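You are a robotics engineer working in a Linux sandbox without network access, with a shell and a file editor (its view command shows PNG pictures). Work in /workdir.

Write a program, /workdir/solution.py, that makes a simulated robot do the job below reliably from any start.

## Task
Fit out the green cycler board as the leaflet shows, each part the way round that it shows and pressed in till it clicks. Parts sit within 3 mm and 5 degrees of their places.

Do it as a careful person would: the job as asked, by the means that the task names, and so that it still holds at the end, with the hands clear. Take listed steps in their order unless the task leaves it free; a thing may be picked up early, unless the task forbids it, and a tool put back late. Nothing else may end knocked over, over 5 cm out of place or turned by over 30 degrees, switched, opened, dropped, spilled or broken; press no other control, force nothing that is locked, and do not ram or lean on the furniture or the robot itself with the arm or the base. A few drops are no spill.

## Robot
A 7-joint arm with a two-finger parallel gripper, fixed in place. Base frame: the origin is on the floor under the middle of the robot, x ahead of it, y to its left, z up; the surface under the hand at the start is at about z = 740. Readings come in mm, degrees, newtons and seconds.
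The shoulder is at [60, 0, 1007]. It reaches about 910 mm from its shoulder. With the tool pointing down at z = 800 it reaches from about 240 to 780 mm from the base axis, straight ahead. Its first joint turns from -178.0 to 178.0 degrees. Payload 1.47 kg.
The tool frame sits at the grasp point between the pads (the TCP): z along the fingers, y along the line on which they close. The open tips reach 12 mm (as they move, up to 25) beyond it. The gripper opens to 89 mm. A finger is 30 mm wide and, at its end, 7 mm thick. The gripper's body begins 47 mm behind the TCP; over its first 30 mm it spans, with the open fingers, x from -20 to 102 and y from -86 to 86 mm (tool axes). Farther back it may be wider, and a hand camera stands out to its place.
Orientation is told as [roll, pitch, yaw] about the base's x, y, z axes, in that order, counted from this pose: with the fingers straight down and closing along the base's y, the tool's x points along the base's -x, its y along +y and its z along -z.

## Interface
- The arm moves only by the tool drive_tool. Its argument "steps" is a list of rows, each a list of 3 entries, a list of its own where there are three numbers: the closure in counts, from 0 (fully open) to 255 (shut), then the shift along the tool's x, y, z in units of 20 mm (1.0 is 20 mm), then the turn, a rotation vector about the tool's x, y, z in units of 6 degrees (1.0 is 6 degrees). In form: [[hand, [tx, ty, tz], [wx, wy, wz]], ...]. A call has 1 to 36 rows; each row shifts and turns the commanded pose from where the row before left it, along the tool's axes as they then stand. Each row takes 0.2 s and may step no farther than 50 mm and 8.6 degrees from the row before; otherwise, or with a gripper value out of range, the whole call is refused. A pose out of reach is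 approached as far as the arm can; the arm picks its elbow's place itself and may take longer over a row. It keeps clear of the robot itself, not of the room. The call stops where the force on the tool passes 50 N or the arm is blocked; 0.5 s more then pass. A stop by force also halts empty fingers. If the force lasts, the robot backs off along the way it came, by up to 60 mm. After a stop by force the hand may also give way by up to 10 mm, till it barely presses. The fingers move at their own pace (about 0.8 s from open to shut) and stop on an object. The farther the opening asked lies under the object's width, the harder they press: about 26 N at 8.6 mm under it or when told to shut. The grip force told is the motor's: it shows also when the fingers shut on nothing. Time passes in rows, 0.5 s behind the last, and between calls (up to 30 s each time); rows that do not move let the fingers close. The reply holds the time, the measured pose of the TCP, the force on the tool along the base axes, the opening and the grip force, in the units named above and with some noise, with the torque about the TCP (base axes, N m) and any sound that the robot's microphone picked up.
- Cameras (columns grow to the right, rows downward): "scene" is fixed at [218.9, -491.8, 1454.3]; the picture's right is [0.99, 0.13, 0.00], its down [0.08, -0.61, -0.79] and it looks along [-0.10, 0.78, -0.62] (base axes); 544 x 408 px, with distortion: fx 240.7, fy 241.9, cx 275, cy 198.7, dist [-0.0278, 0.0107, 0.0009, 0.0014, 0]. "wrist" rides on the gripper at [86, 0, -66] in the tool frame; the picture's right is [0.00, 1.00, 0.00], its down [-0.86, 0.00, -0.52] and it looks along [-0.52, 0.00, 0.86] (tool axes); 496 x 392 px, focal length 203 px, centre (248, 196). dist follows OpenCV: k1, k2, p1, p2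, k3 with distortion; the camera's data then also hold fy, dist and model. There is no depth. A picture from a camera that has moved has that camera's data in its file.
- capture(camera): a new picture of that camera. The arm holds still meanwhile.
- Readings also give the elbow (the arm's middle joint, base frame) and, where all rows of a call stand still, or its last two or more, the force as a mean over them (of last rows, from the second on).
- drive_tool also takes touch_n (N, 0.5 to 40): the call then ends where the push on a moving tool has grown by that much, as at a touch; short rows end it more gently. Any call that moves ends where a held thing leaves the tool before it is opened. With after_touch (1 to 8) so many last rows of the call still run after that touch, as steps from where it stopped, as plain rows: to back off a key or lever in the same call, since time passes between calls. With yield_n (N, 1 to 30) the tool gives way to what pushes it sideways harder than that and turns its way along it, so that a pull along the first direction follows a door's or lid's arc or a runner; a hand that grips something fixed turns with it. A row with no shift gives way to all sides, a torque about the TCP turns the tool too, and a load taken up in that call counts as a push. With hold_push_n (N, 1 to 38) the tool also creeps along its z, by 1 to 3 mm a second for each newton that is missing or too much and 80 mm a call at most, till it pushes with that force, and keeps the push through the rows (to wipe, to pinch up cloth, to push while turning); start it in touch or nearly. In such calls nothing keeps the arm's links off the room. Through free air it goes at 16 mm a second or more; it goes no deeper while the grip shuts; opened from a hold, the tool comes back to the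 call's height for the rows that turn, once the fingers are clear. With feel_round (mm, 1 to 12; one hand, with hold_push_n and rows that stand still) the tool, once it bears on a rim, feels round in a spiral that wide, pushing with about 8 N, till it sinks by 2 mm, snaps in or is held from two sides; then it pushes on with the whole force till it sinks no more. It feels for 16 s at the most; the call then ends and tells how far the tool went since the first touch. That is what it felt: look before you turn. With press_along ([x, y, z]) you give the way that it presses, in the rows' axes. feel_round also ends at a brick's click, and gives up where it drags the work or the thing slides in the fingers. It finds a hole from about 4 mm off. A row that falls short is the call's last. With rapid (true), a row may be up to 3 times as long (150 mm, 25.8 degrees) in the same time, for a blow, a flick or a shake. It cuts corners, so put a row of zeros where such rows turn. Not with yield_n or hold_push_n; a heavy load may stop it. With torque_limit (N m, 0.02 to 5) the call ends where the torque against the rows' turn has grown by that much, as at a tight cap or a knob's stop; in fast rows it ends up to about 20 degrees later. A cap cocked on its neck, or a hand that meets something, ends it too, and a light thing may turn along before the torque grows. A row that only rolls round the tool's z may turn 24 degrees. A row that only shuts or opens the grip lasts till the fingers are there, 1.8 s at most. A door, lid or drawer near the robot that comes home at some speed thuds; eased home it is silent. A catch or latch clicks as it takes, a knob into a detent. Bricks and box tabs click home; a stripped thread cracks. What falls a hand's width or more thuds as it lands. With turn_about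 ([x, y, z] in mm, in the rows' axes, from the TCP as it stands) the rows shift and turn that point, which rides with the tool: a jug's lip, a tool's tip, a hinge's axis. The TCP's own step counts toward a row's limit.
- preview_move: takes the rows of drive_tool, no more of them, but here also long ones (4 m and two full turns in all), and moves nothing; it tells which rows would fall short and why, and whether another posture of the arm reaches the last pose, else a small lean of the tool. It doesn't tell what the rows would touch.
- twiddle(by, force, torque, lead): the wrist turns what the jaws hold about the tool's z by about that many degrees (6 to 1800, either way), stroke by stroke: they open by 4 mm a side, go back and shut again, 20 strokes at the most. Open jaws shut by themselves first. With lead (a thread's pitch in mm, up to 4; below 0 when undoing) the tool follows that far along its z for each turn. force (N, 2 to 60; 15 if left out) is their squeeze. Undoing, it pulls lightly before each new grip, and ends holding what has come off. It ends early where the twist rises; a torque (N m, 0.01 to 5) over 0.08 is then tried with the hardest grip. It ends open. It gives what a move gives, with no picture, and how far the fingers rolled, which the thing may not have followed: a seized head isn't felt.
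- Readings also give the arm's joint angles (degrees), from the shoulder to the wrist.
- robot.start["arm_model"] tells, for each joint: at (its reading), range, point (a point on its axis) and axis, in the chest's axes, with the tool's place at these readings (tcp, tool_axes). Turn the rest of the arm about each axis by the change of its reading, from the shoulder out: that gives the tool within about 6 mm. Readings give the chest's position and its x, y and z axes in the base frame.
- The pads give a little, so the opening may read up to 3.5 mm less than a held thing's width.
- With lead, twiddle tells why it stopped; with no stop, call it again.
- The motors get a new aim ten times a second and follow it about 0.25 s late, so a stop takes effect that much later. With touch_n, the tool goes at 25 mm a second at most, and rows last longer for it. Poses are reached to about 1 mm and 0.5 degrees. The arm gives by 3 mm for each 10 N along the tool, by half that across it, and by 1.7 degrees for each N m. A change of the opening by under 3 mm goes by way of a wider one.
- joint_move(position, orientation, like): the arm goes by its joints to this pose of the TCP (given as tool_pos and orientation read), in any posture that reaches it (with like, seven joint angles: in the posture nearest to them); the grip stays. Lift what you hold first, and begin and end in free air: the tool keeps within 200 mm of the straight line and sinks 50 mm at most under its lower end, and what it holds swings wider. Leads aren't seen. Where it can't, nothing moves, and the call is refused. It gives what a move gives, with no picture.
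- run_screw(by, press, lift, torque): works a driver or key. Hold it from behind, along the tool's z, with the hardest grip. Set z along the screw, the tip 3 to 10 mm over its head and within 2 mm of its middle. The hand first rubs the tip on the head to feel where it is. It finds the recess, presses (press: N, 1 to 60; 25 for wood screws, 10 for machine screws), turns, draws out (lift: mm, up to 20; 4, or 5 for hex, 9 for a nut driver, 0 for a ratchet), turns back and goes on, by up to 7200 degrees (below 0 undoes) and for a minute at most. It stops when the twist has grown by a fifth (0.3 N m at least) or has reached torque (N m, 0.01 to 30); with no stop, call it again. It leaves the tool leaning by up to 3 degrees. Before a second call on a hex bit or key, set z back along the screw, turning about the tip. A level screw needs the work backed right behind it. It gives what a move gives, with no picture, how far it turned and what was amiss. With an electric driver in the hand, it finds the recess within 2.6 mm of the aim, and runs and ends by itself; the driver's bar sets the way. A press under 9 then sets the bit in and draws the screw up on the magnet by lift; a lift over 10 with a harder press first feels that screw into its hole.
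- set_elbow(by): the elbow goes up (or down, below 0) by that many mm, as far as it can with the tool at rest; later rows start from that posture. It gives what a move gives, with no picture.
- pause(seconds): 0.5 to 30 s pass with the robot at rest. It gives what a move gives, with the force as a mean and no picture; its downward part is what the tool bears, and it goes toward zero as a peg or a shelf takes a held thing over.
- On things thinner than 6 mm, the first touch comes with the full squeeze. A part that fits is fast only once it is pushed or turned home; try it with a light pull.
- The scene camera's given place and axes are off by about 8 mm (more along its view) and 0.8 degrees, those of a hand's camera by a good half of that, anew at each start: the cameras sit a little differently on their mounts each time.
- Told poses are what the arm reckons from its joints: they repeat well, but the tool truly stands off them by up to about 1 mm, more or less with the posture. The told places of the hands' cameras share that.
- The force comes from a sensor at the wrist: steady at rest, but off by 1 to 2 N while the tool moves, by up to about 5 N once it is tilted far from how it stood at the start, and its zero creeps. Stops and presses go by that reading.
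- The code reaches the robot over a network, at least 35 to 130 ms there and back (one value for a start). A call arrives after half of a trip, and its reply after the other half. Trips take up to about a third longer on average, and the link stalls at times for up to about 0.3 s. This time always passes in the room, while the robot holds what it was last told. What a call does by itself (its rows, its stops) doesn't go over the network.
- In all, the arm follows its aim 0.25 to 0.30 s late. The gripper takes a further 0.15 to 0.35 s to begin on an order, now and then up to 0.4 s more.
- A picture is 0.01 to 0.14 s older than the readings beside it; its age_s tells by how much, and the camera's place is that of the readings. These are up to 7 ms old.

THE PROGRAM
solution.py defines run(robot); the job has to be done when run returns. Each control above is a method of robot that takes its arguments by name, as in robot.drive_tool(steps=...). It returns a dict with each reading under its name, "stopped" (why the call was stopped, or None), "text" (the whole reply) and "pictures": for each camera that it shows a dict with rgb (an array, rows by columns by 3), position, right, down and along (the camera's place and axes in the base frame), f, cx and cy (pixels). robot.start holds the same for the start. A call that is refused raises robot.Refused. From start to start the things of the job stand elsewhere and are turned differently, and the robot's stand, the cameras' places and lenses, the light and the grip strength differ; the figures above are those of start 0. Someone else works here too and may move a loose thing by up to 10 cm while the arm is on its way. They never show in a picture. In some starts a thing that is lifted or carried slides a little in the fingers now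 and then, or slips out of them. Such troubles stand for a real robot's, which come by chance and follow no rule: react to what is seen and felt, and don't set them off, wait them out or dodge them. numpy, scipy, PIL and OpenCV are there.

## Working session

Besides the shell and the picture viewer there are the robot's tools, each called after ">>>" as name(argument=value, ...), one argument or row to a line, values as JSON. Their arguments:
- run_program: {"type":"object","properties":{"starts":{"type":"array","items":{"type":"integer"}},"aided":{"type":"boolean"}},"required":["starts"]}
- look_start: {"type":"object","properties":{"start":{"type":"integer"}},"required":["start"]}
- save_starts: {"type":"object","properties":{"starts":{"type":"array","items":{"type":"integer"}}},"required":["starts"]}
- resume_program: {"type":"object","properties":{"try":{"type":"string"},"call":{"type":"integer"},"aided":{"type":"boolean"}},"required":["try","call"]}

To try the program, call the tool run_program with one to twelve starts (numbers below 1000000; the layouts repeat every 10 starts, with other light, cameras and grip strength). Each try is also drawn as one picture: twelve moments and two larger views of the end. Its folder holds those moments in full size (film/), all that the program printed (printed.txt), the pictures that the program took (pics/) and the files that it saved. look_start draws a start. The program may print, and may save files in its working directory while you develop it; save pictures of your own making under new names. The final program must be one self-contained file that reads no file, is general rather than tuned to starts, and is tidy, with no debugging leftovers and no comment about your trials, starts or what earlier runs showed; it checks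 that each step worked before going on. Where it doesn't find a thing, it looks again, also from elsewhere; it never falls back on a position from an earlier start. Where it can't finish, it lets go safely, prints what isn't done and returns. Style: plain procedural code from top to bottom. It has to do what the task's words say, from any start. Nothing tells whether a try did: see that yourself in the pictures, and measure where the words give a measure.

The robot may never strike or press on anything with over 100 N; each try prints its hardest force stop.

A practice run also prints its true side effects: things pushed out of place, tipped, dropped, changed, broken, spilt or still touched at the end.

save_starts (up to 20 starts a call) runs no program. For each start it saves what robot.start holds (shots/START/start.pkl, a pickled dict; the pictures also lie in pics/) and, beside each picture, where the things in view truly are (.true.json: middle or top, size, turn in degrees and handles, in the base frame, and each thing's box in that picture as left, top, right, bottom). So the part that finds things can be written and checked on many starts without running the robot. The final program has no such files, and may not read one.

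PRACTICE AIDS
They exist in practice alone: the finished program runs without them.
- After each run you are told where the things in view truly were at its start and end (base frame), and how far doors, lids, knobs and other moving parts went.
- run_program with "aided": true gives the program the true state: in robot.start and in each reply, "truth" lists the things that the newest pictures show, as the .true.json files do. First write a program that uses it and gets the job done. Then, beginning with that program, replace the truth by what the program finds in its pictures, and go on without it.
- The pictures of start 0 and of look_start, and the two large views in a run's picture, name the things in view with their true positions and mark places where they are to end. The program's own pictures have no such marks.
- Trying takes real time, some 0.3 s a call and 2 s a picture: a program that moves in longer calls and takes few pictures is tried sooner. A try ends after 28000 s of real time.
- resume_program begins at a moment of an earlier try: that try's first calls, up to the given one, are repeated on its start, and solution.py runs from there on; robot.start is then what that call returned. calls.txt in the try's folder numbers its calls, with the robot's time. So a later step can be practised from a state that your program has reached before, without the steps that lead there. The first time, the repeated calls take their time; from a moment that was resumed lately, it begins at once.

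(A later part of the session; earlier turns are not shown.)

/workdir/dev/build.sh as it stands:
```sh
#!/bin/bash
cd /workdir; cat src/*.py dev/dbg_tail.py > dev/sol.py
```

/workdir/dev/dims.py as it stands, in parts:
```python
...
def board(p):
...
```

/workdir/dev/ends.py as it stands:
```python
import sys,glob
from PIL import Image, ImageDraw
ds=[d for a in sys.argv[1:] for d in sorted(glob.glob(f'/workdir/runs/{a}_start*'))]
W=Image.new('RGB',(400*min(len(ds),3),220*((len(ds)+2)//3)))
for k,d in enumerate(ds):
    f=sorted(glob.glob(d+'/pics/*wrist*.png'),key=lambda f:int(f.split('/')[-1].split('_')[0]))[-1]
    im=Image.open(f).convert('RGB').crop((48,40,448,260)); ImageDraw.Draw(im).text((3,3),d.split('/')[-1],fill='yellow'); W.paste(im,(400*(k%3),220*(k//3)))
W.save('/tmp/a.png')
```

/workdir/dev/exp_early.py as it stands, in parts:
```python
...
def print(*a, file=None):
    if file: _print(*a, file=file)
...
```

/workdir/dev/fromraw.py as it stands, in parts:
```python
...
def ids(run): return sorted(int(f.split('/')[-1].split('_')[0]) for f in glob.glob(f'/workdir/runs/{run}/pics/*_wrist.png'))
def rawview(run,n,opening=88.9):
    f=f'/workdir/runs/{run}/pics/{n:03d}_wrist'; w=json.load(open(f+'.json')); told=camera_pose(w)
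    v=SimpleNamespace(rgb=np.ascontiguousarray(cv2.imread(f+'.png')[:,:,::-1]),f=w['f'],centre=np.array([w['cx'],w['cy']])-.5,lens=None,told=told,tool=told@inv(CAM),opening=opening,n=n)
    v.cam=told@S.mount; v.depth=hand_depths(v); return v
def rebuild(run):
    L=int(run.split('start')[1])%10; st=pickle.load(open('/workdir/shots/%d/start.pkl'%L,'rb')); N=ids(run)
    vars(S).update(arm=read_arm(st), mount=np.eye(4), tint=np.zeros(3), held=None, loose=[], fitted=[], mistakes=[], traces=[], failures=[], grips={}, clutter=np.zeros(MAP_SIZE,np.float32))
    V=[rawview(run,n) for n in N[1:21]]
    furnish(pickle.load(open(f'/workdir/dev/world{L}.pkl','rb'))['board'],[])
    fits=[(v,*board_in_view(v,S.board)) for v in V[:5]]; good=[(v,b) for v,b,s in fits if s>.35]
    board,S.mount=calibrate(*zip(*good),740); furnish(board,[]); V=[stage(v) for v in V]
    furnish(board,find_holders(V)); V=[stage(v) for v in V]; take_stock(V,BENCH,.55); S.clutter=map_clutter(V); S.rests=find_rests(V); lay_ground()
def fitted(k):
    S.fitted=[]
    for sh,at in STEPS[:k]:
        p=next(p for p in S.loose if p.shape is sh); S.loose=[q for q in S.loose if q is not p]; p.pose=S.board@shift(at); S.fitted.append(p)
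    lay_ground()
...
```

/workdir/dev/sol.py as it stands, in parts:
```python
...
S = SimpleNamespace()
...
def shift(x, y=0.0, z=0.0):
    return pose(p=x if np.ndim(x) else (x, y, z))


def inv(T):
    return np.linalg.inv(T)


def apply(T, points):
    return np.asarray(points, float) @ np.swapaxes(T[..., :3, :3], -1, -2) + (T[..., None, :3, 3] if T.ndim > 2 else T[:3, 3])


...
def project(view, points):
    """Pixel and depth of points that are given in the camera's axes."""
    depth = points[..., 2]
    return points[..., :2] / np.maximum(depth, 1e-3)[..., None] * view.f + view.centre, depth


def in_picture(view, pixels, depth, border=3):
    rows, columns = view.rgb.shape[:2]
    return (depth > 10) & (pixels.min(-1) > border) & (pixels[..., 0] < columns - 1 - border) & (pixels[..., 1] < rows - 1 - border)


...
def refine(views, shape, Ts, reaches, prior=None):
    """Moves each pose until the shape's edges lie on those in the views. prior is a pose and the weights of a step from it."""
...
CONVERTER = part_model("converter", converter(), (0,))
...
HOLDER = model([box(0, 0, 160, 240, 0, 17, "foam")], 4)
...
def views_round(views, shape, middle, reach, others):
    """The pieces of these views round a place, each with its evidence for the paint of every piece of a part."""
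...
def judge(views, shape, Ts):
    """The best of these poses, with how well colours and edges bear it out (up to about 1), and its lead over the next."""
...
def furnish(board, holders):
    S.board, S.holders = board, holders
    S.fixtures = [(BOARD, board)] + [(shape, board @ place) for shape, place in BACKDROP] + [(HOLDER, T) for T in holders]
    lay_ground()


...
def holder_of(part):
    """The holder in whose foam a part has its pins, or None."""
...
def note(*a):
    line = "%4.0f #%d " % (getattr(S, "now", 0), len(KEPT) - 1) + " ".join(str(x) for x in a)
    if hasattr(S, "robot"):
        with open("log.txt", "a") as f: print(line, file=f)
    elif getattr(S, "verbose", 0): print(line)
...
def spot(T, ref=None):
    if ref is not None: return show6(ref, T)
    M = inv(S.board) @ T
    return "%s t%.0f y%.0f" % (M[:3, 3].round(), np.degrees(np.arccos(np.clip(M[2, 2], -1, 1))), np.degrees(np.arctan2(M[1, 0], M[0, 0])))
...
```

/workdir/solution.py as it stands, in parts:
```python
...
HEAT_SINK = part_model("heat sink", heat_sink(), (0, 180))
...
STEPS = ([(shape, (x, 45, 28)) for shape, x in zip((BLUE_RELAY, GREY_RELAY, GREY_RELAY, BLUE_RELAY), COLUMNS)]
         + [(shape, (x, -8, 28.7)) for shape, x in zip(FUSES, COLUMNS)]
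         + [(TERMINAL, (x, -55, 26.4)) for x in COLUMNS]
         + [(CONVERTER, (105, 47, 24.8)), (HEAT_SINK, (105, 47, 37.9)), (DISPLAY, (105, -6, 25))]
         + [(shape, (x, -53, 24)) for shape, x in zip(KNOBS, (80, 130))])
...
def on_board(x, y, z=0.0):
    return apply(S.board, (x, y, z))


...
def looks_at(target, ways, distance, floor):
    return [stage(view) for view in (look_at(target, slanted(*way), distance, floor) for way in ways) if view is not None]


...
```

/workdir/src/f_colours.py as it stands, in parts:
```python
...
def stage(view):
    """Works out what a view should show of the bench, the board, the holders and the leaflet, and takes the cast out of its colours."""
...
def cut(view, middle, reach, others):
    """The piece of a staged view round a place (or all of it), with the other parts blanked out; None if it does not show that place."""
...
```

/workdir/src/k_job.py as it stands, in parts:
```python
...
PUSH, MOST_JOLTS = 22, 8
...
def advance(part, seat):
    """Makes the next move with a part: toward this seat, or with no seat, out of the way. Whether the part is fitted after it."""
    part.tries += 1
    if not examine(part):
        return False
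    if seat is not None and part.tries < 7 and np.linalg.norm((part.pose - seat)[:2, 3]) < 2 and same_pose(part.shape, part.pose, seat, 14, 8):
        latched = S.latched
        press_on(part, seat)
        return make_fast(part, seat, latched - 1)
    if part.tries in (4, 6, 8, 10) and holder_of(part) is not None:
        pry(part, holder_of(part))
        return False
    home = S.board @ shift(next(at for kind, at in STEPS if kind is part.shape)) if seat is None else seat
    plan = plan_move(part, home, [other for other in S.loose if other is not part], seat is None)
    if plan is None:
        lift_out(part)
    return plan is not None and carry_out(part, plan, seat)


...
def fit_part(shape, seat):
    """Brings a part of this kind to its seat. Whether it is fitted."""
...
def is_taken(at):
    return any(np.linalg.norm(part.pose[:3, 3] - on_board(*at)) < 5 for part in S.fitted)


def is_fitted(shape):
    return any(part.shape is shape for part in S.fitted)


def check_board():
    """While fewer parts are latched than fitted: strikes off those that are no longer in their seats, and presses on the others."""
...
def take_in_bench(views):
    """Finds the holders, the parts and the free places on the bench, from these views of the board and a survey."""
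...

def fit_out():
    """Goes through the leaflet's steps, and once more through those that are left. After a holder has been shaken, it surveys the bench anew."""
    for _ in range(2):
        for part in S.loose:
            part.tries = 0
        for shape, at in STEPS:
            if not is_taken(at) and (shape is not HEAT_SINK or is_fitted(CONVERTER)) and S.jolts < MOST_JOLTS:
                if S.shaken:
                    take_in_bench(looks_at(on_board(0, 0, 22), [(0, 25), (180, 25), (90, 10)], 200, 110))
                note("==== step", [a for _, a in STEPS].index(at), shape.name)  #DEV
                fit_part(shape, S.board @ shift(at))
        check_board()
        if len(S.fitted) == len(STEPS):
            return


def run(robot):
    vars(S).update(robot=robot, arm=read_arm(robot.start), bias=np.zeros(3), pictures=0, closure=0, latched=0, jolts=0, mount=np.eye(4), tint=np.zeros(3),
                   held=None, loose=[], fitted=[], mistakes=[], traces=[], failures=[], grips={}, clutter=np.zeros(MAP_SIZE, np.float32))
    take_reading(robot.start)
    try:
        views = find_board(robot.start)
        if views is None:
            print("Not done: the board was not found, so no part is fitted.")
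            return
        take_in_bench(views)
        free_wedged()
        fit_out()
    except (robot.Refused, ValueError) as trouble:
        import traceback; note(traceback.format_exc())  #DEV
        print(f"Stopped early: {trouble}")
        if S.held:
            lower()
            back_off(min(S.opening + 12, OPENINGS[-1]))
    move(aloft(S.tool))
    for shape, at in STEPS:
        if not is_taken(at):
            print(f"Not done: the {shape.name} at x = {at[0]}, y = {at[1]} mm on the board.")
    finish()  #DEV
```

>>> run_program(
  starts=[150,151,152,153,154],
)

```text
start 150: the program ran to its end; ended at 1432 s after 948 calls; force stops 0; side effects: none; picture: runs/079_start150/film.png
truly, at the start (base frame, mm): blue relay middle [356.0, 183.0, 758.0], turned -150.0 degrees; red fuse middle [298.0, 560.0, 744.0], turned 23.0 degrees; terminal block middle [413.0, 34.0, 753.0], turned -2.0 degrees; grey relay middle [234.0, 299.0, 758.0], turned 116.0 degrees; yellow fuse middle [429.0, 125.0, 747.0], turned -2.0 degrees; terminal block middle [702.0, 127.0, 751.0], turned -126.0 degrees; grey relay middle [269.0, 182.0, 758.0], turned 54.0 degrees; blue fuse middle [343.0, 646.0, 744.0], turned 179.0 degrees; terminal block middle [772.0, 214.0, 753.0], turned 15.0 degrees; blue relay middle [363.0, 563.0, 758.0], turned 97.0 degrees; green fuse middle [78.0, 477.0, 744.0], turned -49.0 degrees; terminal block middle [259.0, 251.0, 753.0], turned 84.0 degrees; converter module middle [623.0, 112.0, 760.0], turned -48.0 degrees; display module middle [371.0, 89.0, 750.0], turned 111.0 degrees; red knob middle [387.0, 237.0, 764.0], turned 146.0 degrees; white knob middle [399.0, 321.0, 764.0], turned -23.0 degrees
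truly, at the end (base frame, mm): blue relay middle [366.0, 391.0, 776.0], turned -45.0 degrees; red fuse middle [328.0, 353.0, 774.0], turned -45.0 degrees; terminal block middle [330.0, 285.0, 771.0], turned -45.0 degrees; grey relay middle [401.0, 356.0, 776.0], turned -45.0 degrees; yellow fuse middle [363.0, 318.0, 774.0], turned 135.0 degrees; terminal block middle [401.0, 214.0, 771.0], turned -45.0 degrees; grey relay middle [436.0, 320.0, 776.0], turned -45.0 degrees; blue fuse middle [399.0, 283.0, 774.0], turned 135.0 degrees; terminal block middle [366.0, 250.0, 771.0], turned -45.0 degrees; blue relay middle [472.0, 285.0, 776.0], turned -44.0 degrees; green fuse middle [434.0, 247.0, 774.0], turned 135.0 degrees; terminal block middle [295.0, 320.0, 771.0], turned -45.0 degrees; converter module middle [530.0, 230.0, 768.0], turned -45.0 degrees; display module middle [492.0, 192.0, 769.0], turned -45.0 degrees; red knob middle [441.0, 177.0, 772.0], turned 28.0 degrees; white knob middle [477.0, 141.0, 772.0], turned 44.0 degrees

start 151: the program ran to its end; ended at 3526 s after 2190 calls; force stops 0; side effects: none; picture: runs/079_start151/film.png
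truly, at the start (base frame, mm): blue relay middle [334.0, 633.0, 758.0], turned 33.0 degrees; red fuse middle [397.0, 209.0, 744.0], turned -90.0 degrees; terminal block middle [775.0, 19.0, 753.0], turned -172.0 degrees; grey relay middle [145.0, 472.0, 758.0], turned -175.0 degrees; yellow fuse middle [377.0, 254.0, 748.0], turned -26.0 degrees; terminal block middle [369.0, 157.0, 753.0], turned -145.0 degrees; grey relay middle [325.0, 197.0, 758.0], turned 172.0 degrees; blue fuse middle [377.0, 395.0, 748.0], turned -168.0 degrees; terminal block middle [431.0, 139.0, 753.0], turned -72.0 degrees; blue relay middle [279.0, 271.0, 758.0], turned 164.0 degrees; green fuse middle [384.0, 544.0, 744.0], turned -112.0 degrees; terminal block middle [493.0, 94.0, 753.0], turned -147.0 degrees; converter module middle [781.0, 95.0, 760.0], turned -131.0 degrees; display module middle [508.0, 16.0, 750.0], turned -59.0 degrees; red knob middle [698.0, -6.0, 765.0], turned -10.0 degrees; white knob middle [665.0, -25.0, 765.0], turned -27.0 degrees
truly, at the end (base frame, mm): blue relay middle [542.0, 285.0, 776.0], turned -45.0 degrees; red fuse middle [399.0, 354.0, 774.0], turned 135.0 degrees; terminal block middle [401.0, 285.0, 771.0], turned -45.0 degrees; grey relay middle [507.0, 320.0, 776.0], turned -46.0 degrees; yellow fuse middle [434.0, 318.0, 774.0], turned 135.0 degrees; terminal block middle [472.0, 214.0, 771.0], turned -45.0 degrees; grey relay middle [472.0, 356.0, 776.0], turned -45.0 degrees; blue fuse middle [469.0, 283.0, 774.0], turned 135.0 degrees; terminal block middle [436.0, 250.0, 771.0], turned -45.0 degrees; blue relay middle [436.0, 391.0, 776.0], turned -45.0 degrees; green fuse middle [505.0, 247.0, 774.0], turned -45.0 degrees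; terminal block middle [366.0, 320.0, 771.0], turned -45.0 degrees; converter module middle [600.0, 230.0, 768.0], turned -45.0 degrees; display module middle [563.0, 192.0, 768.0], turned -45.0 degrees; red knob middle [512.0, 177.0, 772.0], turned -2.0 degrees; white knob middle [547.0, 141.0, 772.0], turned 31.0 degrees

start 152: the program ran to its end; ended at 1182 s after 787 calls; force stops 0; side effects: none; picture: runs/079_start152/film.png
truly, at the start (base frame, mm): blue relay middle [430.0, 118.0, 758.0], turned -175.0 degrees; red fuse middle [216.0, 311.0, 744.0], turned -93.0 degrees; terminal block middle [514.0, 40.0, 753.0], turned 15.0 degrees; grey relay middle [299.0, 251.0, 758.0], turned -131.0 degrees; yellow fuse middle [169.0, 339.0, 744.0], turned -37.0 degrees; terminal block middle [484.0, 70.0, 753.0], turned -7.0 degrees; grey relay middle [337.0, 362.0, 758.0], turned 130.0 degrees; blue fuse middle [387.0, 584.0, 744.0], turned 129.0 degrees; terminal block middle [718.0, -35.0, 753.0], turned -82.0 degrees; blue relay middle [153.0, 479.0, 758.0], turned 89.0 degrees; green fuse middle [122.0, 413.0, 744.0], turned 142.0 degrees; terminal block middle [382.0, 225.0, 753.0], turned 136.0 degrees; converter module middle [699.0, 144.0, 760.0], turned -45.0 degrees; display module middle [606.0, 147.0, 752.0], turned 52.0 degrees; red knob middle [533.0, 175.0, 764.0], turned -107.0 degrees; white knob middle [499.0, 276.0, 764.0], turned -49.0 degrees
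truly, at the end (base frame, mm): blue relay middle [542.0, 285.0, 776.0], turned -45.0 degrees; red fuse middle [399.0, 354.0, 774.0], turned 135.0 degrees; terminal block middle [436.0, 250.0, 771.0], turned -45.0 degrees; grey relay middle [472.0, 356.0, 776.0], turned -45.0 degrees; yellow fuse middle [434.0, 318.0, 774.0], turned 135.0 degrees; terminal block middle [401.0, 285.0, 771.0], turned -45.0 degrees; grey relay middle [507.0, 320.0, 776.0], turned -46.0 degrees; blue fuse middle [470.0, 283.0, 774.0], turned 135.0 degrees; terminal block middle [472.0, 214.0, 771.0], turned -45.0 degrees; blue relay middle [436.0, 391.0, 776.0], turned -45.0 degrees; green fuse middle [505.0, 247.0, 774.0], turned 135.0 degrees; terminal block middle [366.0, 320.0, 771.0], turned -45.0 degrees; converter module middle [600.0, 230.0, 768.0], turned -45.0 degrees; display module middle [563.0, 192.0, 768.0], turned -45.0 degrees; red knob middle [512.0, 177.0, 772.0], turned -166.0 degrees; white knob middle [547.0, 141.0, 772.0], turned -10.0 degrees

start 153: the program ran to its end; ended at 1041 s after 723 calls; force stops 0; side effects: none; picture: runs/079_start153/film.png
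truly, at the start (base frame, mm): blue relay middle [375.0, 102.0, 758.0], turned 56.0 degrees; red fuse middle [491.0, 11.0, 744.0], turned 126.0 degrees; terminal block middle [812.0, -152.0, 753.0], turned -60.0 degrees; grey relay middle [455.0, 446.0, 758.0], turned -4.0 degrees; yellow fuse middle [324.0, 128.0, 744.0], turned 139.0 degrees; terminal block middle [531.0, -34.0, 753.0], turned -20.0 degrees; grey relay middle [221.0, 229.0, 758.0], turned 134.0 degrees; blue fuse middle [386.0, 206.0, 747.0], turned -24.0 degrees; terminal block middle [598.0, -133.0, 753.0], turned 30.0 degrees; blue relay middle [263.0, 190.0, 758.0], turned -151.0 degrees; green fuse middle [431.0, 56.0, 744.0], turned 109.0 degrees; terminal block middle [728.0, 40.0, 748.0], turned -127.0 degrees; converter module middle [769.0, 3.0, 760.0], turned -45.0 degrees; display module middle [916.0, 63.0, 750.0], turned 143.0 degrees; red knob middle [568.0, -73.0, 748.0], turned -167.0 degrees; white knob middle [631.0, -172.0, 748.0], turned 58.0 degrees
truly, at the end (base frame, mm): blue relay middle [507.0, 249.0, 776.0], turned -45.0 degrees; red fuse middle [470.0, 212.0, 774.0], turned 135.0 degrees; terminal block middle [507.0, 108.0, 771.0], turned -45.0 degrees; grey relay middle [543.0, 214.0, 776.0], turned -45.0 degrees; yellow fuse middle [505.0, 177.0, 774.0], turned 135.0 degrees; terminal block middle [472.0, 144.0, 771.0], turned -45.0 degrees; grey relay middle [578.0, 179.0, 776.0], turned -45.0 degrees; blue fuse middle [540.0, 141.0, 774.0], turned 135.0 degrees; terminal block middle [436.0, 179.0, 771.0], turned -45.0 degrees; blue relay middle [613.0, 143.0, 776.0], turned -45.0 degrees; green fuse middle [576.0, 106.0, 774.0], turned 135.0 degrees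; terminal block middle [542.0, 73.0, 771.0], turned -45.0 degrees; converter module middle [671.0, 88.0, 768.0], turned -45.0 degrees; display module middle [634.0, 51.0, 769.0], turned -45.0 degrees; red knob middle [583.0, 35.0, 772.0], turned 128.0 degrees; white knob middle [618.0, 0.0, 772.0], turned -130.0 degrees

start 154: the program ran to its end; ended at 1358 s after 894 calls; force stops 0; side effects: none; picture: runs/079_start154/film.png
truly, at the start (base frame, mm): blue relay middle [84.0, 486.0, 758.0], turned -132.0 degrees; red fuse middle [421.0, 104.0, 744.0], turned 123.0 degrees; terminal block middle [463.0, 68.0, 753.0], turned -94.0 degrees; grey relay middle [226.0, 564.0, 758.0], turned 173.0 degrees; yellow fuse middle [267.0, 286.0, 744.0], turned -83.0 degrees; terminal block middle [586.0, 112.0, 753.0], turned -159.0 degrees; grey relay middle [314.0, 210.0, 758.0], turned 41.0 degrees; blue fuse middle [256.0, 215.0, 744.0], turned -149.0 degrees; terminal block middle [620.0, 145.0, 751.0], turned 153.0 degrees; blue relay middle [378.0, 612.0, 758.0], turned -142.0 degrees; green fuse middle [303.0, 336.0, 746.0], turned -135.0 degrees; terminal block middle [364.0, 157.0, 753.0], turned -20.0 degrees; converter module middle [810.0, 195.0, 750.0], turned 42.0 degrees; display module middle [634.0, -117.0, 749.0], turned 50.0 degrees; red knob middle [597.0, 65.0, 765.0], turned -120.0 degrees; heat sink middle [730.0, 115.0, 754.0], turned 135.0 degrees
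truly, at the end (base frame, mm): blue relay middle [507.0, 249.0, 776.0], turned -45.0 degrees; red fuse middle [364.0, 318.0, 774.0], turned 135.0 degrees; terminal block middle [366.0, 250.0, 771.0], turned -45.0 degrees; grey relay middle [472.0, 285.0, 776.0], turned -45.0 degrees; yellow fuse middle [399.0, 283.0, 774.0], turned 135.0 degrees; terminal block middle [401.0, 214.0, 771.0], turned -45.0 degrees; grey relay middle [436.0, 320.0, 776.0], turned -45.0 degrees; blue fuse middle [434.0, 248.0, 774.0], turned 135.0 degrees; terminal block middle [436.0, 179.0, 771.0], turned -45.0 degrees; blue relay middle [401.0, 356.0, 776.0], turned -45.0 degrees; green fuse middle [470.0, 212.0, 774.0], turned 135.0 degrees; terminal block middle [330.0, 285.0, 771.0], turned -44.0 degrees; converter module middle [565.0, 194.0, 768.0], turned -45.0 degrees; display module middle [527.0, 156.0, 769.0], turned -45.0 degrees; red knob middle [477.0, 141.0, 772.0], turned -125.0 degrees; white knob middle [512.0, 106.0, 772.0], turned 167.0 degrees
```

```bash
cd /workdir; wc -c runs/079_start*/printed.txt; python dev/ends.py 079; head -5 runs/079_start151/calls.txt | cut -c1-200; cat dev/raw.py
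```

```text
0 runs/079_start150/printed.txt
0 runs/079_start151/printed.txt
0 runs/079_start152/printed.txt
0 runs/079_start153/printed.txt
0 runs/079_start154/printed.txt
0 total
1 3.3 s joint_move
2 5.8 s joint_move
3 8.4 s joint_move
4 9.2 s drive_tool
5 9.3 s capture
# raw.py RUN_startN ncols scale id id ... : contact sheet of a try's own pics -> /tmp/a.png
import sys,glob,cv2,numpy as np
d=sorted(glob.glob(f'/workdir/runs/{sys.argv[1]}*'),key=len)[0]; nc=int(sys.argv[2]); sc=float(sys.argv[3]); ims=[]
for a in sys.argv[4:]:
    im=cv2.imread(f'{d}/pics/{int(a):03d}_wrist.png'); im=(255*(im/255.)**.75).astype('u1'); im=cv2.resize(im,None,fx=sc,fy=sc,interpolation=cv2.INTER_AREA if sc<1 else cv2.INTER_CUBIC)
    cv2.putText(im,a,(3,14),0,.5,(0,255,255),1); ims.append(im)
while len(ims)%nc: ims.append(ims[0]*0)
cv2.imwrite('/tmp/a.png',np.vstack([np.hstack(ims[i:i+nc]) for i in range(0,len(ims),nc)]))
```

View /tmp/a.png

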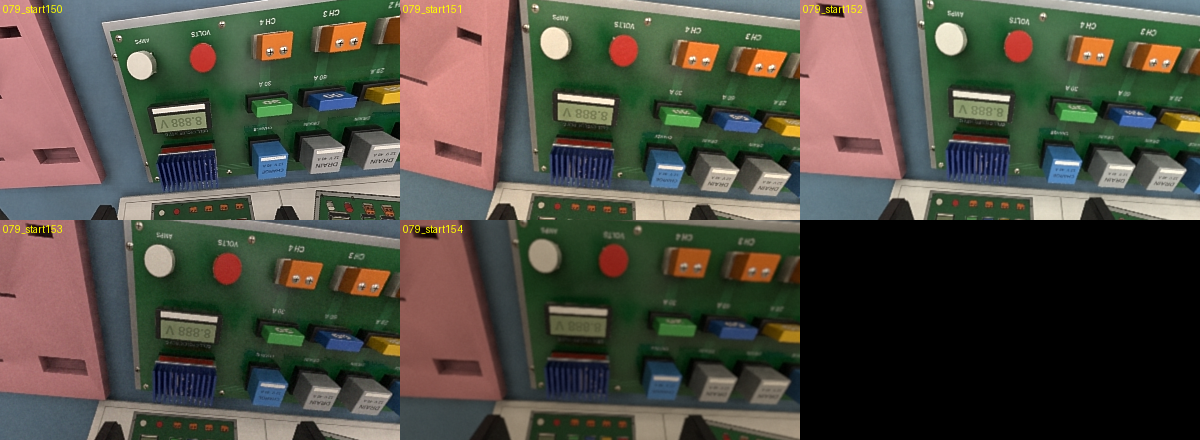

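View /workdir/runs/079_start151/film.png

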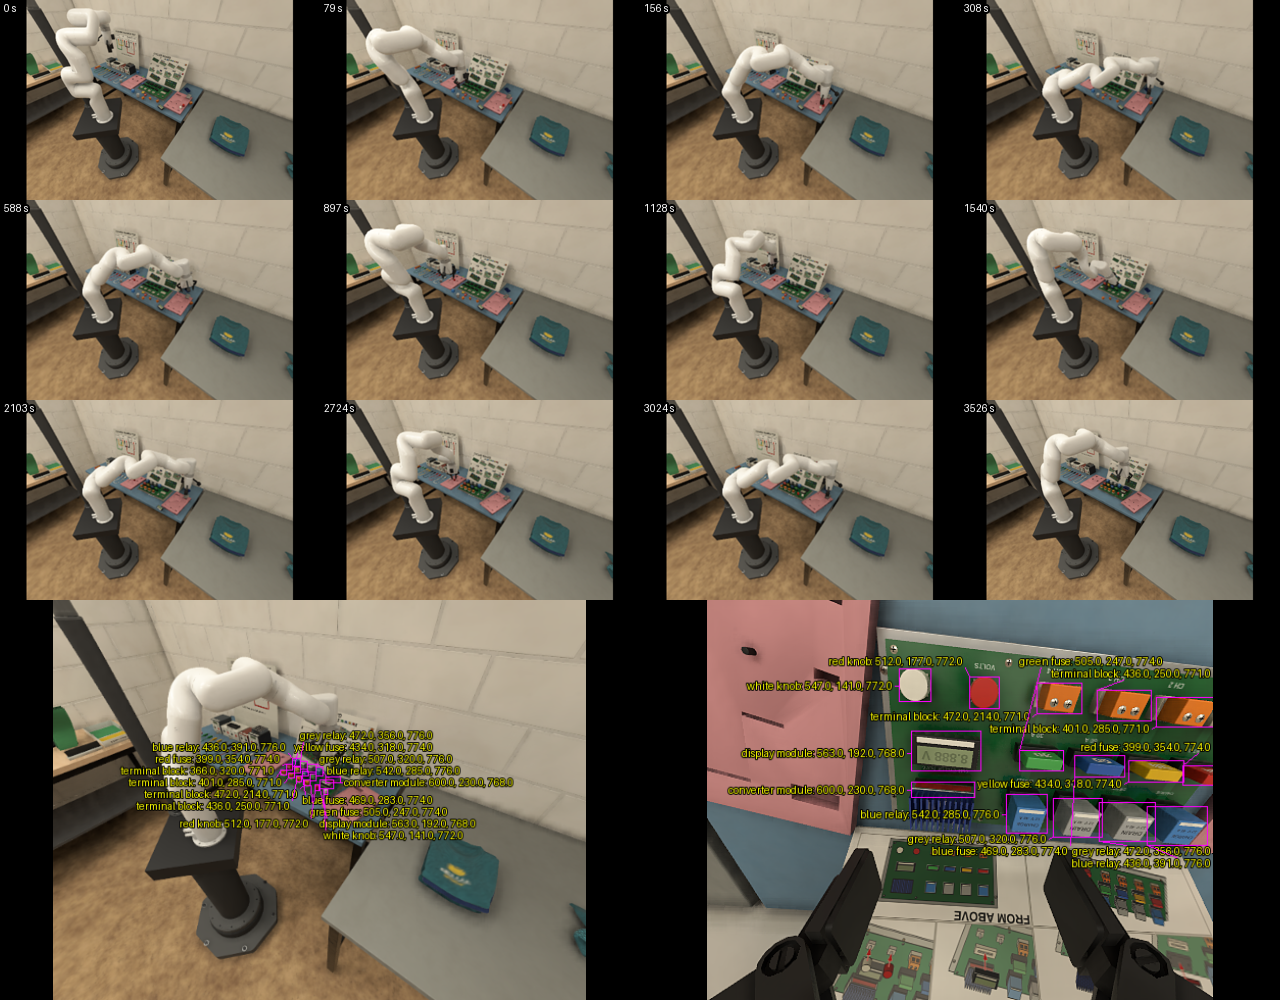

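```bash
cd /workdir && awk '{print $4}' runs/079_start151/calls.txt | sort | uniq -c; grep -v "drive_tool$\|joint_move$\|capture$\|preview_move$\|pause$" runs/079_start151/calls.txt | cut -c1-140 | head -20; N=$(ls runs/079_start151/pics | grep wrist.png | sed 's/_.*//' | sort -n); echo $N | wc -w; L=$(echo $N | tr ' ' '\n' | awk 'NR>20 && NR%9==0' | tr '\n' ' '); echo $L; python dev/raw.py 079_start151 7 0.4 $L
```

```text
    293 capture
   1401 drive_tool
    487 joint_move
      9 pause
294
145 215 286 381 461 544 576 614 714 812 900 987 1081 1178 1256 1335 1409 1486 1562 1636 1668 1706 1786 1848 1932 2004 2080 2138 2171 2222
```

View /tmp/a.png

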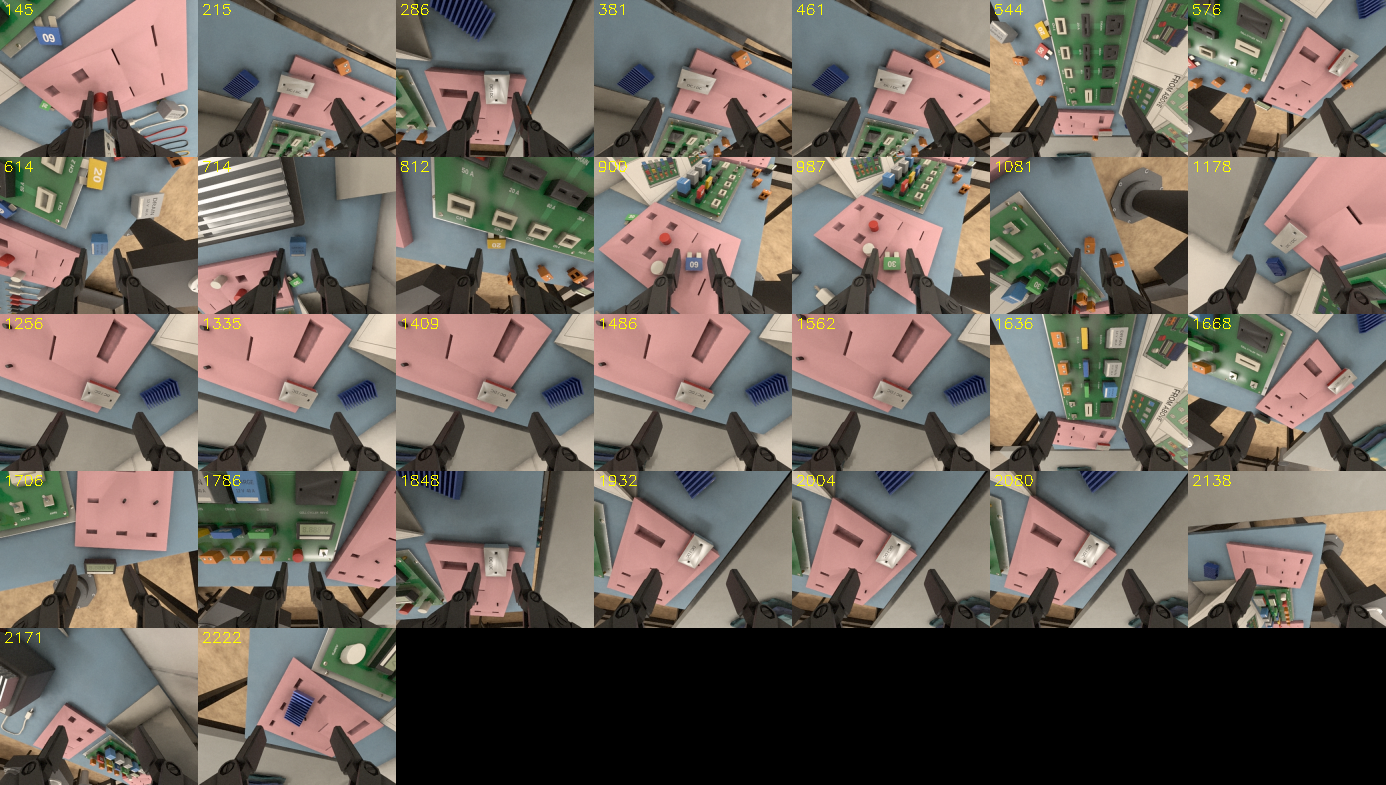

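```bash
cd /workdir && N=$(ls runs/079_start151/pics | grep wrist.png | sed 's/_.*//' | sort -n); echo $N | tr ' ' '\n' | awk '$1>1790' | tr '\n' ' '; echo; sed -n 1,60p dev/fromraw.py; awk '$1>=1960 && $1<=2090 {printf "%s:%s:%s ", $1,$2,substr($4,1,1)}' runs/079_start151/calls.txt
```

```text
1791 1807 1818 1823 1828 1831 1836 1842 1848 1869 1875 1882 1888 1893 1913 1919 1926 1932 1937 1951 1957 1963 1969 1986 1992 1998 2004 2009 2024 2030 2037 2043 2061 2067 2074 2080 2086 2102 2114 2119 2123 2126 2129 2134 2138 2141 2144 2147 2150 2153 2159 2164 2168 2171 2175 2179 2183 2188 2200 2207 2212 2218 2222 2229 2246 2254 2258 2263 2266 
# rebuilds the room from a final-build try's own pictures
import sys,glob,json; sys.path.insert(0,'/workdir/dev')
from replan import *
CAM=pose(np.array([[0,1,0],[-np.cos(np.radians(31)),0,-np.sin(np.radians(31))],[-np.sin(np.radians(31)),0,np.cos(np.radians(31))]]).T,CAMERA_IN_TOOL)
def ids(run): return sorted(int(f.split('/')[-1].split('_')[0]) for f in glob.glob(f'/workdir/runs/{run}/pics/*_wrist.png'))
def rawview(run,n,opening=88.9):
    f=f'/workdir/runs/{run}/pics/{n:03d}_wrist'; w=json.load(open(f+'.json')); told=camera_pose(w)
    v=SimpleNamespace(rgb=np.ascontiguousarray(cv2.imread(f+'.png')[:,:,::-1]),f=w['f'],centre=np.array([w['cx'],w['cy']])-.5,lens=None,told=told,tool=told@inv(CAM),opening=opening,n=n)
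    v.cam=told@S.mount; v.depth=hand_depths(v); return v
def rebuild(run):
    L=int(run.split('start')[1])%10; st=pickle.load(open('/workdir/shots/%d/start.pkl'%L,'rb')); N=ids(run)
    vars(S).update(arm=read_arm(st), mount=np.eye(4), tint=np.zeros(3), held=None, loose=[], fitted=[], mistakes=[], traces=[], failures=[], grips={}, clutter=np.zeros(MAP_SIZE,np.float32))
    V=[rawview(run,n) for n in N[1:21]]
    furnish(pickle.load(open(f'/workdir/dev/world{L}.pkl','rb'))['board'],[])
    fits=[(v,*board_in_view(v,S.board)) for v in V[:5]]; good=[(v,b) for v,b,s in fits if s>.35]
    board,S.mount=calibrate(*zip(*good),740); furnish(board,[]); V=[stage(v) for v in V]
    furnish(board,find_holders(V)); V=[stage(v) for v in V]; take_stock(V,BENCH,.55); S.clutter=map_clutter(V); S.rests=find_rests(V); lay_ground()
def fitted(k):
    S.fitted=[]
    for sh,at in STEPS[:k]:
        p=next(p for p in S.loose if p.shape is sh); S.loose=[q for q in S.loose if q is not p]; p.pose=S.board@shift(at); S.fitted.append(p)
    lay_ground()
def dump(name):
    pickle.dump(dict(views=[dict(loose=[(p.shape.name,p.pose) for p in S.loose],fitted=[(p.shape.name,p.pose) for p in S.fitted])],board=S.board,mount=S.mount,holders=S.holders,clutter=S.clutter,rests=S.rests),open(f'/workdir/runs/{name}/out.pkl','wb'))
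1960:3169.3:d 1961:3170.2:d 1962:3170.3:c 1963:3172.2:d 1964:3174.7:j 1965:3177.2:j 1966:3178.2:d 1967:3179.0:d 1968:3179.2:c 1969:3181.3:d 1970:3183.3:j 1971:3184.5:d 1972:3188.5:d 1973:3190.8:d 1974:3195.8:d 1975:3200.8:d 1976:3202.4:d 1977:3203.3:d 1978:3204.3:d 1979:3206.4:d 1980:3207.6:d 1981:3209.9:j 1982:3212.2:j 1983:3213.2:d 1984:3214.1:d 1985:3214.2:c 1986:3215.7:d 1987:3218.3:j 1988:3220.9:j 1989:3221.9:d 1990:3222.8:d 1991:3222.9:c 1992:3224.7:d 1993:3227.2:j 1994:3229.7:j 1995:3232.2:j 1996:3233.2:d 1997:3234.1:d 1998:3234.2:c 1999:3236.1:d 2000:3238.6:j 2001:3241.0:j 2002:3242.1:d 2003:3242.9:d 2004:3243.0:c 2005:3245.7:d 2006:3248.6:j 2007:3251.7:j 2008:3252.9:d 2009:3253.8:d 2010:3253.9:c 2011:3255.0:d 2012:3256.1:d 2013:3257.1:d 2014:3258.2:d 2015:3259.2:d 2016:3260.5:d 2017:3261.9:d 2018:3263.3:d 2019:3264.4:d 2020:3267.2:d 2021:3269.7:d 2022:3271.1:d 2023:3273.7:j 2024:3274.9:d 2025:3275.8:d 2026:3275.9:c 2027:3277.5:d 2028:3278.5:d 2029:3279.6:d 2030:3280.6:d 2031:3281.6:d 2032:3283.0:d 2033:3285.8:d 2034:3287.0:d 2035:3288.1:d 2036:3290.1:d 2037:3291.0:d 2038:3291.1:c 2039:3292.9:d 2040:3295.5:j 2041:3298.0:j 2042:3298.8:d 2043:3299.2:c 2044:3302.0:j 2045:3304.6:j 2046:3305.5:d 2047:3305.6:c 2048:3308.3:j 2049:3309.2:d 2050:3309.3:c 2051:3312.2:j 2052:3313.1:d 2053:3313.2:c 2054:3315.8:j 2055:3318.2:j 2056:3320.6:j 2057:3321.5:d 2058:3321.6:c 2059:3324.6:j 2060:3327.5:j 2061:3328.4:d 2062:3328.5:c 2063:3331.5:j 2064:3332.3:d 2065:3332.4:c 2066:3334.1:j 2067:3335.0:d 2068:3335.1:c 2069:3337.7:j 2070:3338.5:d 2071:3338.6:c 2072:3341.4:j 2073:3342.2:d 2074:3342.3:c 2075:3344.3:j 2076:3345.2:d 2077:3345.3:c 2078:3348.0:j 2079:3350.5:j 2080:3353.0:j 2081:3353.9:d 2082:3354.0:c 2083:3356.6:j 2084:3359.0:j 2085:3361.4:j 2086:3362.3:d 2087:3362.4:c 2088:3364.1:j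 2089:3365.2:d 2090:3366.1:d 
```

```bash
cd /workdir && cat > dev/t151.py <<'EOF'
import sys; sys.path.insert(0,'/workdir/dev')
from fromraw import *
run='079_start151'; rebuild(run); N=ids(run)
conv=next(p for p in S.loose if p.shape is CONVERTER); H=holder_of(conv); other=[h for h in S.holders if h is not H]; T=conv.pose
def tell(n,T,H):
    M=inv(H)@T; print(n,'conv in holder',M[:3,3].round(1),'yaw %.1f'%np.degrees(np.arctan2(M[1,0],M[0,0])),'tilt',np.degrees(M[:2,2]).round(1),'holder',spot(H),flush=True)
tell(0,T,H)
grp=[]
for n in N[21:]:
    v=rawview(run,n); px,d=project(v,apply(inv(v.cam),T[:3,3]))
    near=in_picture(v,px,d,40) and 120<d<175 and abs(v.tool[2,3]-S.board[2,3])>60
    if near: grp.append(v)
    if len(grp)==3 or (not near and len(grp)>1):
        V=[stage(v) for v in grp]
        H=refine([cut(v,None,None,[(CONVERTER,T)]) for v in V],HOLDER,H[None],[12,8,6,4,3,2,2],(H,np.diag([0,0,1e4,1e8,1e8,0])))[0]; furnish(S.board,other+[H])
        V=[stage(v) for v in V]; W=views_round(V,CONVERTER,T[:3,3],55,[])
        f=judge(W,CONVERTER,refine(W,CONVERTER,np.array([shift(a,b)@T for a in(-6,0,6) for b in(-6,0,6)]),[6,5,4,3,2,2]))
        if f.edges>0.4: T=f.pose; tell([v.n for v in V],T,H)
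    if len(grp)==3 or not near: grp=[]
EOF
OMP_NUM_THREADS=1 timeout 200 python dev/t151.py | sed 's/  */ /g'
```

```text
Traceback (most recent call last):
  File "/workdir/dev/t151.py", line 3, in <module>
    run='079_start151'; rebuild(run); N=ids(run)
                        ~~~~~~~^^^^^
  File "/workdir/dev/fromraw.py", line 17, in rebuild
    furnish(board,find_holders(V)); V=[stage(v) for v in V]; take_stock(V,BENCH,.55); S.clutter=map_clutter(V); S.rests=find_rests(V); lay_ground()
                                                             ~~~~~~~~~~^^^^^^^^^^^^^
  File "/workdir/dev/sol.py", line 1038, in take_stock
    suspect = S.all_found and depths_in(S.clutter, part.pose[None], part.shape.rim)[0] > 5
              ^^^^^^^^^^^
AttributeError: 'types.SimpleNamespace' object has no attribute 'all_found'
```

```bash
cd /workdir && sed -i 's/failures=\[\], grips={}, clutter/failures=[], grips={}, all_found=False, clutter/' dev/fromraw.py && OMP_NUM_THREADS=1 timeout 200 python dev/t151.py | sed 's/  */ /g'
```

```text
0 conv in holder [ 47.2 101.9 16.9] yaw -85.0 tilt [-0. -0.1] holder [280. -22. 0.] t0 y-1
[103, 110] conv in holder [ 47.2 102.2 16.6] yaw -85.2 tilt [ 0.1 -0.6] holder [280. -22. 0.] t0 y-1
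[209, 215, 221] conv in holder [ 32.8 101.8 16.9] yaw -85.2 tilt [ 0.7 -0.5] holder [284. -22. 0.] t0 y0
[228, 234, 240] conv in holder [ 32.8 101.9 16.8] yaw -84.8 tilt [ 0. -0.3] holder [284. -22. 0.] t0 y0
[262, 268, 275] conv in holder [ 32.7 101.9 16.9] yaw -85.0 tilt [ 0.3 -0.3] holder [284. -23. 0.] t0 y0
[281, 286, 304] conv in holder [ 32.6 102.3 17.4] yaw -84.7 tilt [-0. -0.2] holder [284. -23. 0.] t0 y0
[311, 317, 337] conv in holder [ 33.2 102. 16.5] yaw -84.9 tilt [ 0.1 -0.5] holder [284. -22. 0.] t0 y0
[343, 350, 357] conv in holder [ 32.5 101.9 16.9] yaw -84.7 tilt [ 0.3 -0.3] holder [286. -26. 0.] t0 y0
[362, 381, 387] conv in holder [ 33.7 101.1 18.2] yaw -85.6 tilt [0.1 0.5] holder [287. -28. 0.] t0 y0
[393, 400, 418] conv in holder [ 32.5 102.1 18.2] yaw -84.8 tilt [-0.2 -0.1] holder [287. -29. 0.] t0 y-0
[424, 432, 438] conv in holder [ 32.7 105. 17.1] yaw -85.0 tilt [-1.4 2.2] holder [287. -32. 0.] t0 y-0
[443, 461, 467] conv in holder [ 32.9 104.1 17. ] yaw -84.9 tilt [ 0.2 -0.1] holder [286. -33. 0.] t0 y-1
[474, 480, 498] conv in holder [ 33.2 102. 16.6] yaw -84.6 tilt [ 0.2 -0.3] holder [286. -33. 0.] t0 y-1
[505, 512, 518] conv in holder [ 32.6 101.9 19.3] yaw -84.6 tilt [-0.8 0.1] holder [286. -35. 0.] t0 y-1
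[1145, 1165, 1171] conv in holder [ 21.4 101.2 17.1] yaw -85.4 tilt [ 0.2 -0.1] holder [284. -33. 0.] t0 y-4
[1178, 1184, 1191] conv in holder [ 18.7 101.9 16.8] yaw -84.8 tilt [-0. -0.5] holder [286. -34. 0.] t0 y-5
[1207, 1213, 1220] conv in holder [ 18.1 105.1 17.1] yaw -84.9 tilt [ 0.2 -0. ] holder [286. -30. 0.] t0 y-5
[1226, 1232, 1250] conv in holder [ 18.4 103.6 18.2] yaw -84.8 tilt [-0.6 0.3] holder [285. -30. 0.] t0 y-5
[1256, 1263, 1269] conv in holder [ 16.7 101.9 16.9] yaw -84.8 tilt [-0.1 -0.3] holder [287. -28. 0.] t0 y-4
[1286, 1292, 1300] conv in holder [ 15.5 101.9 18.6] yaw -85.1 tilt [-0.2 -0.2] holder [287. -31. 0.] t0 y-4
[1306, 1311, 1329] conv in holder [ 14.2 102.2 18.7] yaw -84.9 tilt [ 0.1 -0.1] holder [288. -32. 0.] t0 y-4
[1335, 1342, 1348] conv in holder [ 9.4 99.4 18.2] yaw -84.0 tilt [-2. -2.2] holder [291. -32. 0.] t0 y-4
[1366, 1372, 1379] conv in holder [ 9.8 101.8 17. ] yaw -84.9 tilt [-0.1 -0.3] holder [291. -35. 0.] t0 y-4
[1385, 1390, 1403] conv in holder [ 7.9 102. 16.9] yaw -84.8 tilt [-0.3 -0. ] holder [293. -36. 0.] t0 y-4
[1409, 1416, 1422] conv in holder [ 12.5 105.1 17.3] yaw -85.2 tilt [-1.2 1.6] holder [292. -38. 0.] t0 y-6
[1440, 1446, 1453] conv in holder [ 13.4 101.8 17. ] yaw -84.9 tilt [-0. -0.3] holder [291. -42. 0.] t0 y-6
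[1459, 1464, 1480] conv in holder [ 12.4 102.1 17.2] yaw -84.5 tilt [-0.1 0. ] holder [291. -42. 0.] t0 y-6
[1486, 1493, 1499] conv in holder [ 19.1 104.2 16.3] yaw -85.7 tilt [-1.5 3.3] holder [291. -44. 0.] t0 y-7
[1517, 1523, 1530] conv in holder [ 18.3 101.8 17. ] yaw -85.0 tilt [ 0.3 -0.3] holder [290. -47. 0.] t0 y-8
[1536, 1542, 1556] conv in holder [ 18.3 102.2 16.6] yaw -84.5 tilt [-0.3 -0.6] holder [290. -47. 0.] t0 y-8
[1562, 1569, 1575] conv in holder [ 14.3 101.9 16.8] yaw -84.7 tilt [-0.3 -0.4] holder [288. -46. 0.] t0 y-10
[1580, 1599, 1605] conv in holder [ 11.8 103.6 16.6] yaw -86.7 tilt [0.2 0.3] holder [288. -46. 0.] t0 y-10
[1612, 1618, 1623] conv in holder [ 10.4 102. 16.8] yaw -85.1 tilt [ 0.3 -0.4] holder [287. -43. 0.] t0 y-12
[1836, 1842, 1848] conv in holder [ 9.3 102. 17. ] yaw -84.8 tilt [-0.2 0.1] holder [284. -44. 0.] t0 y-15
[1869, 1875, 1882] conv in holder [ 5.6 103.1 17. ] yaw -83.8 tilt [ 0.1 -0.4] holder [287. -36. 0.] t0 y-16
[1888, 1893, 1913] conv in holder [ 7.1 102.6 17.7] yaw -84.7 tilt [ 0.6 -0.4] holder [287. -35. 0.] t0 y-15
[1919, 1926, 1932] conv in holder [ 6.2 104.7 17.1] yaw -84.8 tilt [ 0.3 -0.1] holder [290. -29. 0.] t0 y-14
[1937, 1951, 1957] conv in holder [ 7.6 102.2 17. ] yaw -85.0 tilt [ 0.5 -0.3] holder [291. -24. 0.] t0 y-14
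[1963, 1969, 1986] conv in holder [ 7.2 101.8 16.9] yaw -85.0 tilt [0.2 0. ] holder [292. -24. 0.] t0 y-14
[2009, 2024, 2030] conv in holder [ 3. 101.9 18.1] yaw -84.9 tilt [-2.7 -1. ] holder [291. -28. 0.] t0 y-14
[2037, 2043, 2061] conv in holder [ 2. 102.3 17.6] yaw -84.6 tilt [-1.8 -0.3] holder [292. -29. 0.] t0 y-14
[2067, 2074, 2080] conv in holder [ 1.7 102.7 16.4] yaw -85.6 tilt [-1.1 1.3] holder [293. -30. 0.] t0 y-13
```

```bash
cd /workdir && python - <<'EOF'
p='src/k_job.py'; s=open(p).read()
old=s[s.index('def fit_out():'):s.index('def run(robot):')]
new='''def do_step(shape, at, patience):
    """Does one step of the leaflet. It stays with a part that sticks in its holder, and surveys the bench anew after a holder has been shaken."""
    for _ in range(patience):
        if S.shaken:
            take_in_bench(looks_at(on_board(0, 0, 22), [(0, 25), (180, 25), (90, 10)], 200, 110))
        note("==== step", [a for _, a in STEPS].index(at), shape.name)  #DEV
        if fit_part(shape, S.board @ shift(at)) or not S.shaken or S.jolts >= MOST_JOLTS:
            return


def fit_out():
    """Goes through the leaflet's steps, and once more through those that are left."""
    for patience in (4, 1):
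        for part in S.loose:
            part.tries = 0
        for shape, at in STEPS:
            if not is_taken(at) and (shape is not HEAT_SINK or is_fitted(CONVERTER)) and S.jolts < MOST_JOLTS:
                do_step(shape, at, patience)
        check_board()
        if len(S.fitted) == len(STEPS):
            return


'''
s=s.replace(old,new).replace("part.tries in (4, 6, 8, 10) and","part.tries in (4, 6, 8, 10, 12) and")
open(p,'w').write(s)
EOF
dev/build.sh; dev/final.sh; cp solution.py dev/final_v080.py; diff dev/final_v079.py solution.py
python - <<'EOF'
import sys; sys.path.insert(0,'/workdir')
import solution as m, numpy as np
from types import SimpleNamespace as N
S=m.S; vars(S).update(board=np.eye(4),loose=[],fitted=[],shaken=False,jolts=0); log=[]; n=[0]
def fit(shape,seat):
    log.append(shape.name)
    if shape is m.CONVERTER:
        n[0]+=1; S.shaken=True
        if n[0]<3: return False
    S.fitted.append(N(shape=shape,pose=seat)); return True
def survey(v): log.append('SURVEY'); S.shaken=False
m.fit_part,m.take_in_bench,m.looks_at,m.check_board=fit,survey,(lambda *a:[]),(lambda:None)
m.fit_out(); print(log[11:])
EOF
```

```text
2221 solution.py
2103c2103
<     if part.tries in (4, 6, 8, 10) and holder_of(part) is not None:
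---
>     if part.tries in (4, 6, 8, 10, 12) and holder_of(part) is not None:
2178a2179,2187
> def do_step(shape, at, patience):
>     """Does one step of the leaflet. It stays with a part that sticks in its holder, and surveys the bench anew after a holder has been shaken."""
>     for _ in range(patience):
>         if S.shaken:
>             take_in_bench(looks_at(on_board(0, 0, 22), [(0, 25), (180, 25), (90, 10)], 200, 110))
>         if fit_part(shape, S.board @ shift(at)) or not S.shaken or S.jolts >= MOST_JOLTS:
>             return
> 
> 
2180,2181c2189,2190
<     """Goes through the leaflet's steps, and once more through those that are left. After a holder has been shaken, it surveys the bench anew."""
<     for _ in range(2):
---
>     """Goes through the leaflet's steps, and once more through those that are left."""
>     for patience in (4, 1):
2186,2188c2195
<                 if S.shaken:
<                     take_in_bench(looks_at(on_board(0, 0, 22), [(0, 25), (180, 25), (90, 10)], 200, 110))
<                 fit_part(shape, S.board @ shift(at))
---
>                 do_step(shape, at, patience)
['terminal block', 'converter', 'SURVEY', 'converter', 'SURVEY', 'converter', 'SURVEY', 'heat sink', 'display', 'red knob', 'white knob']
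```

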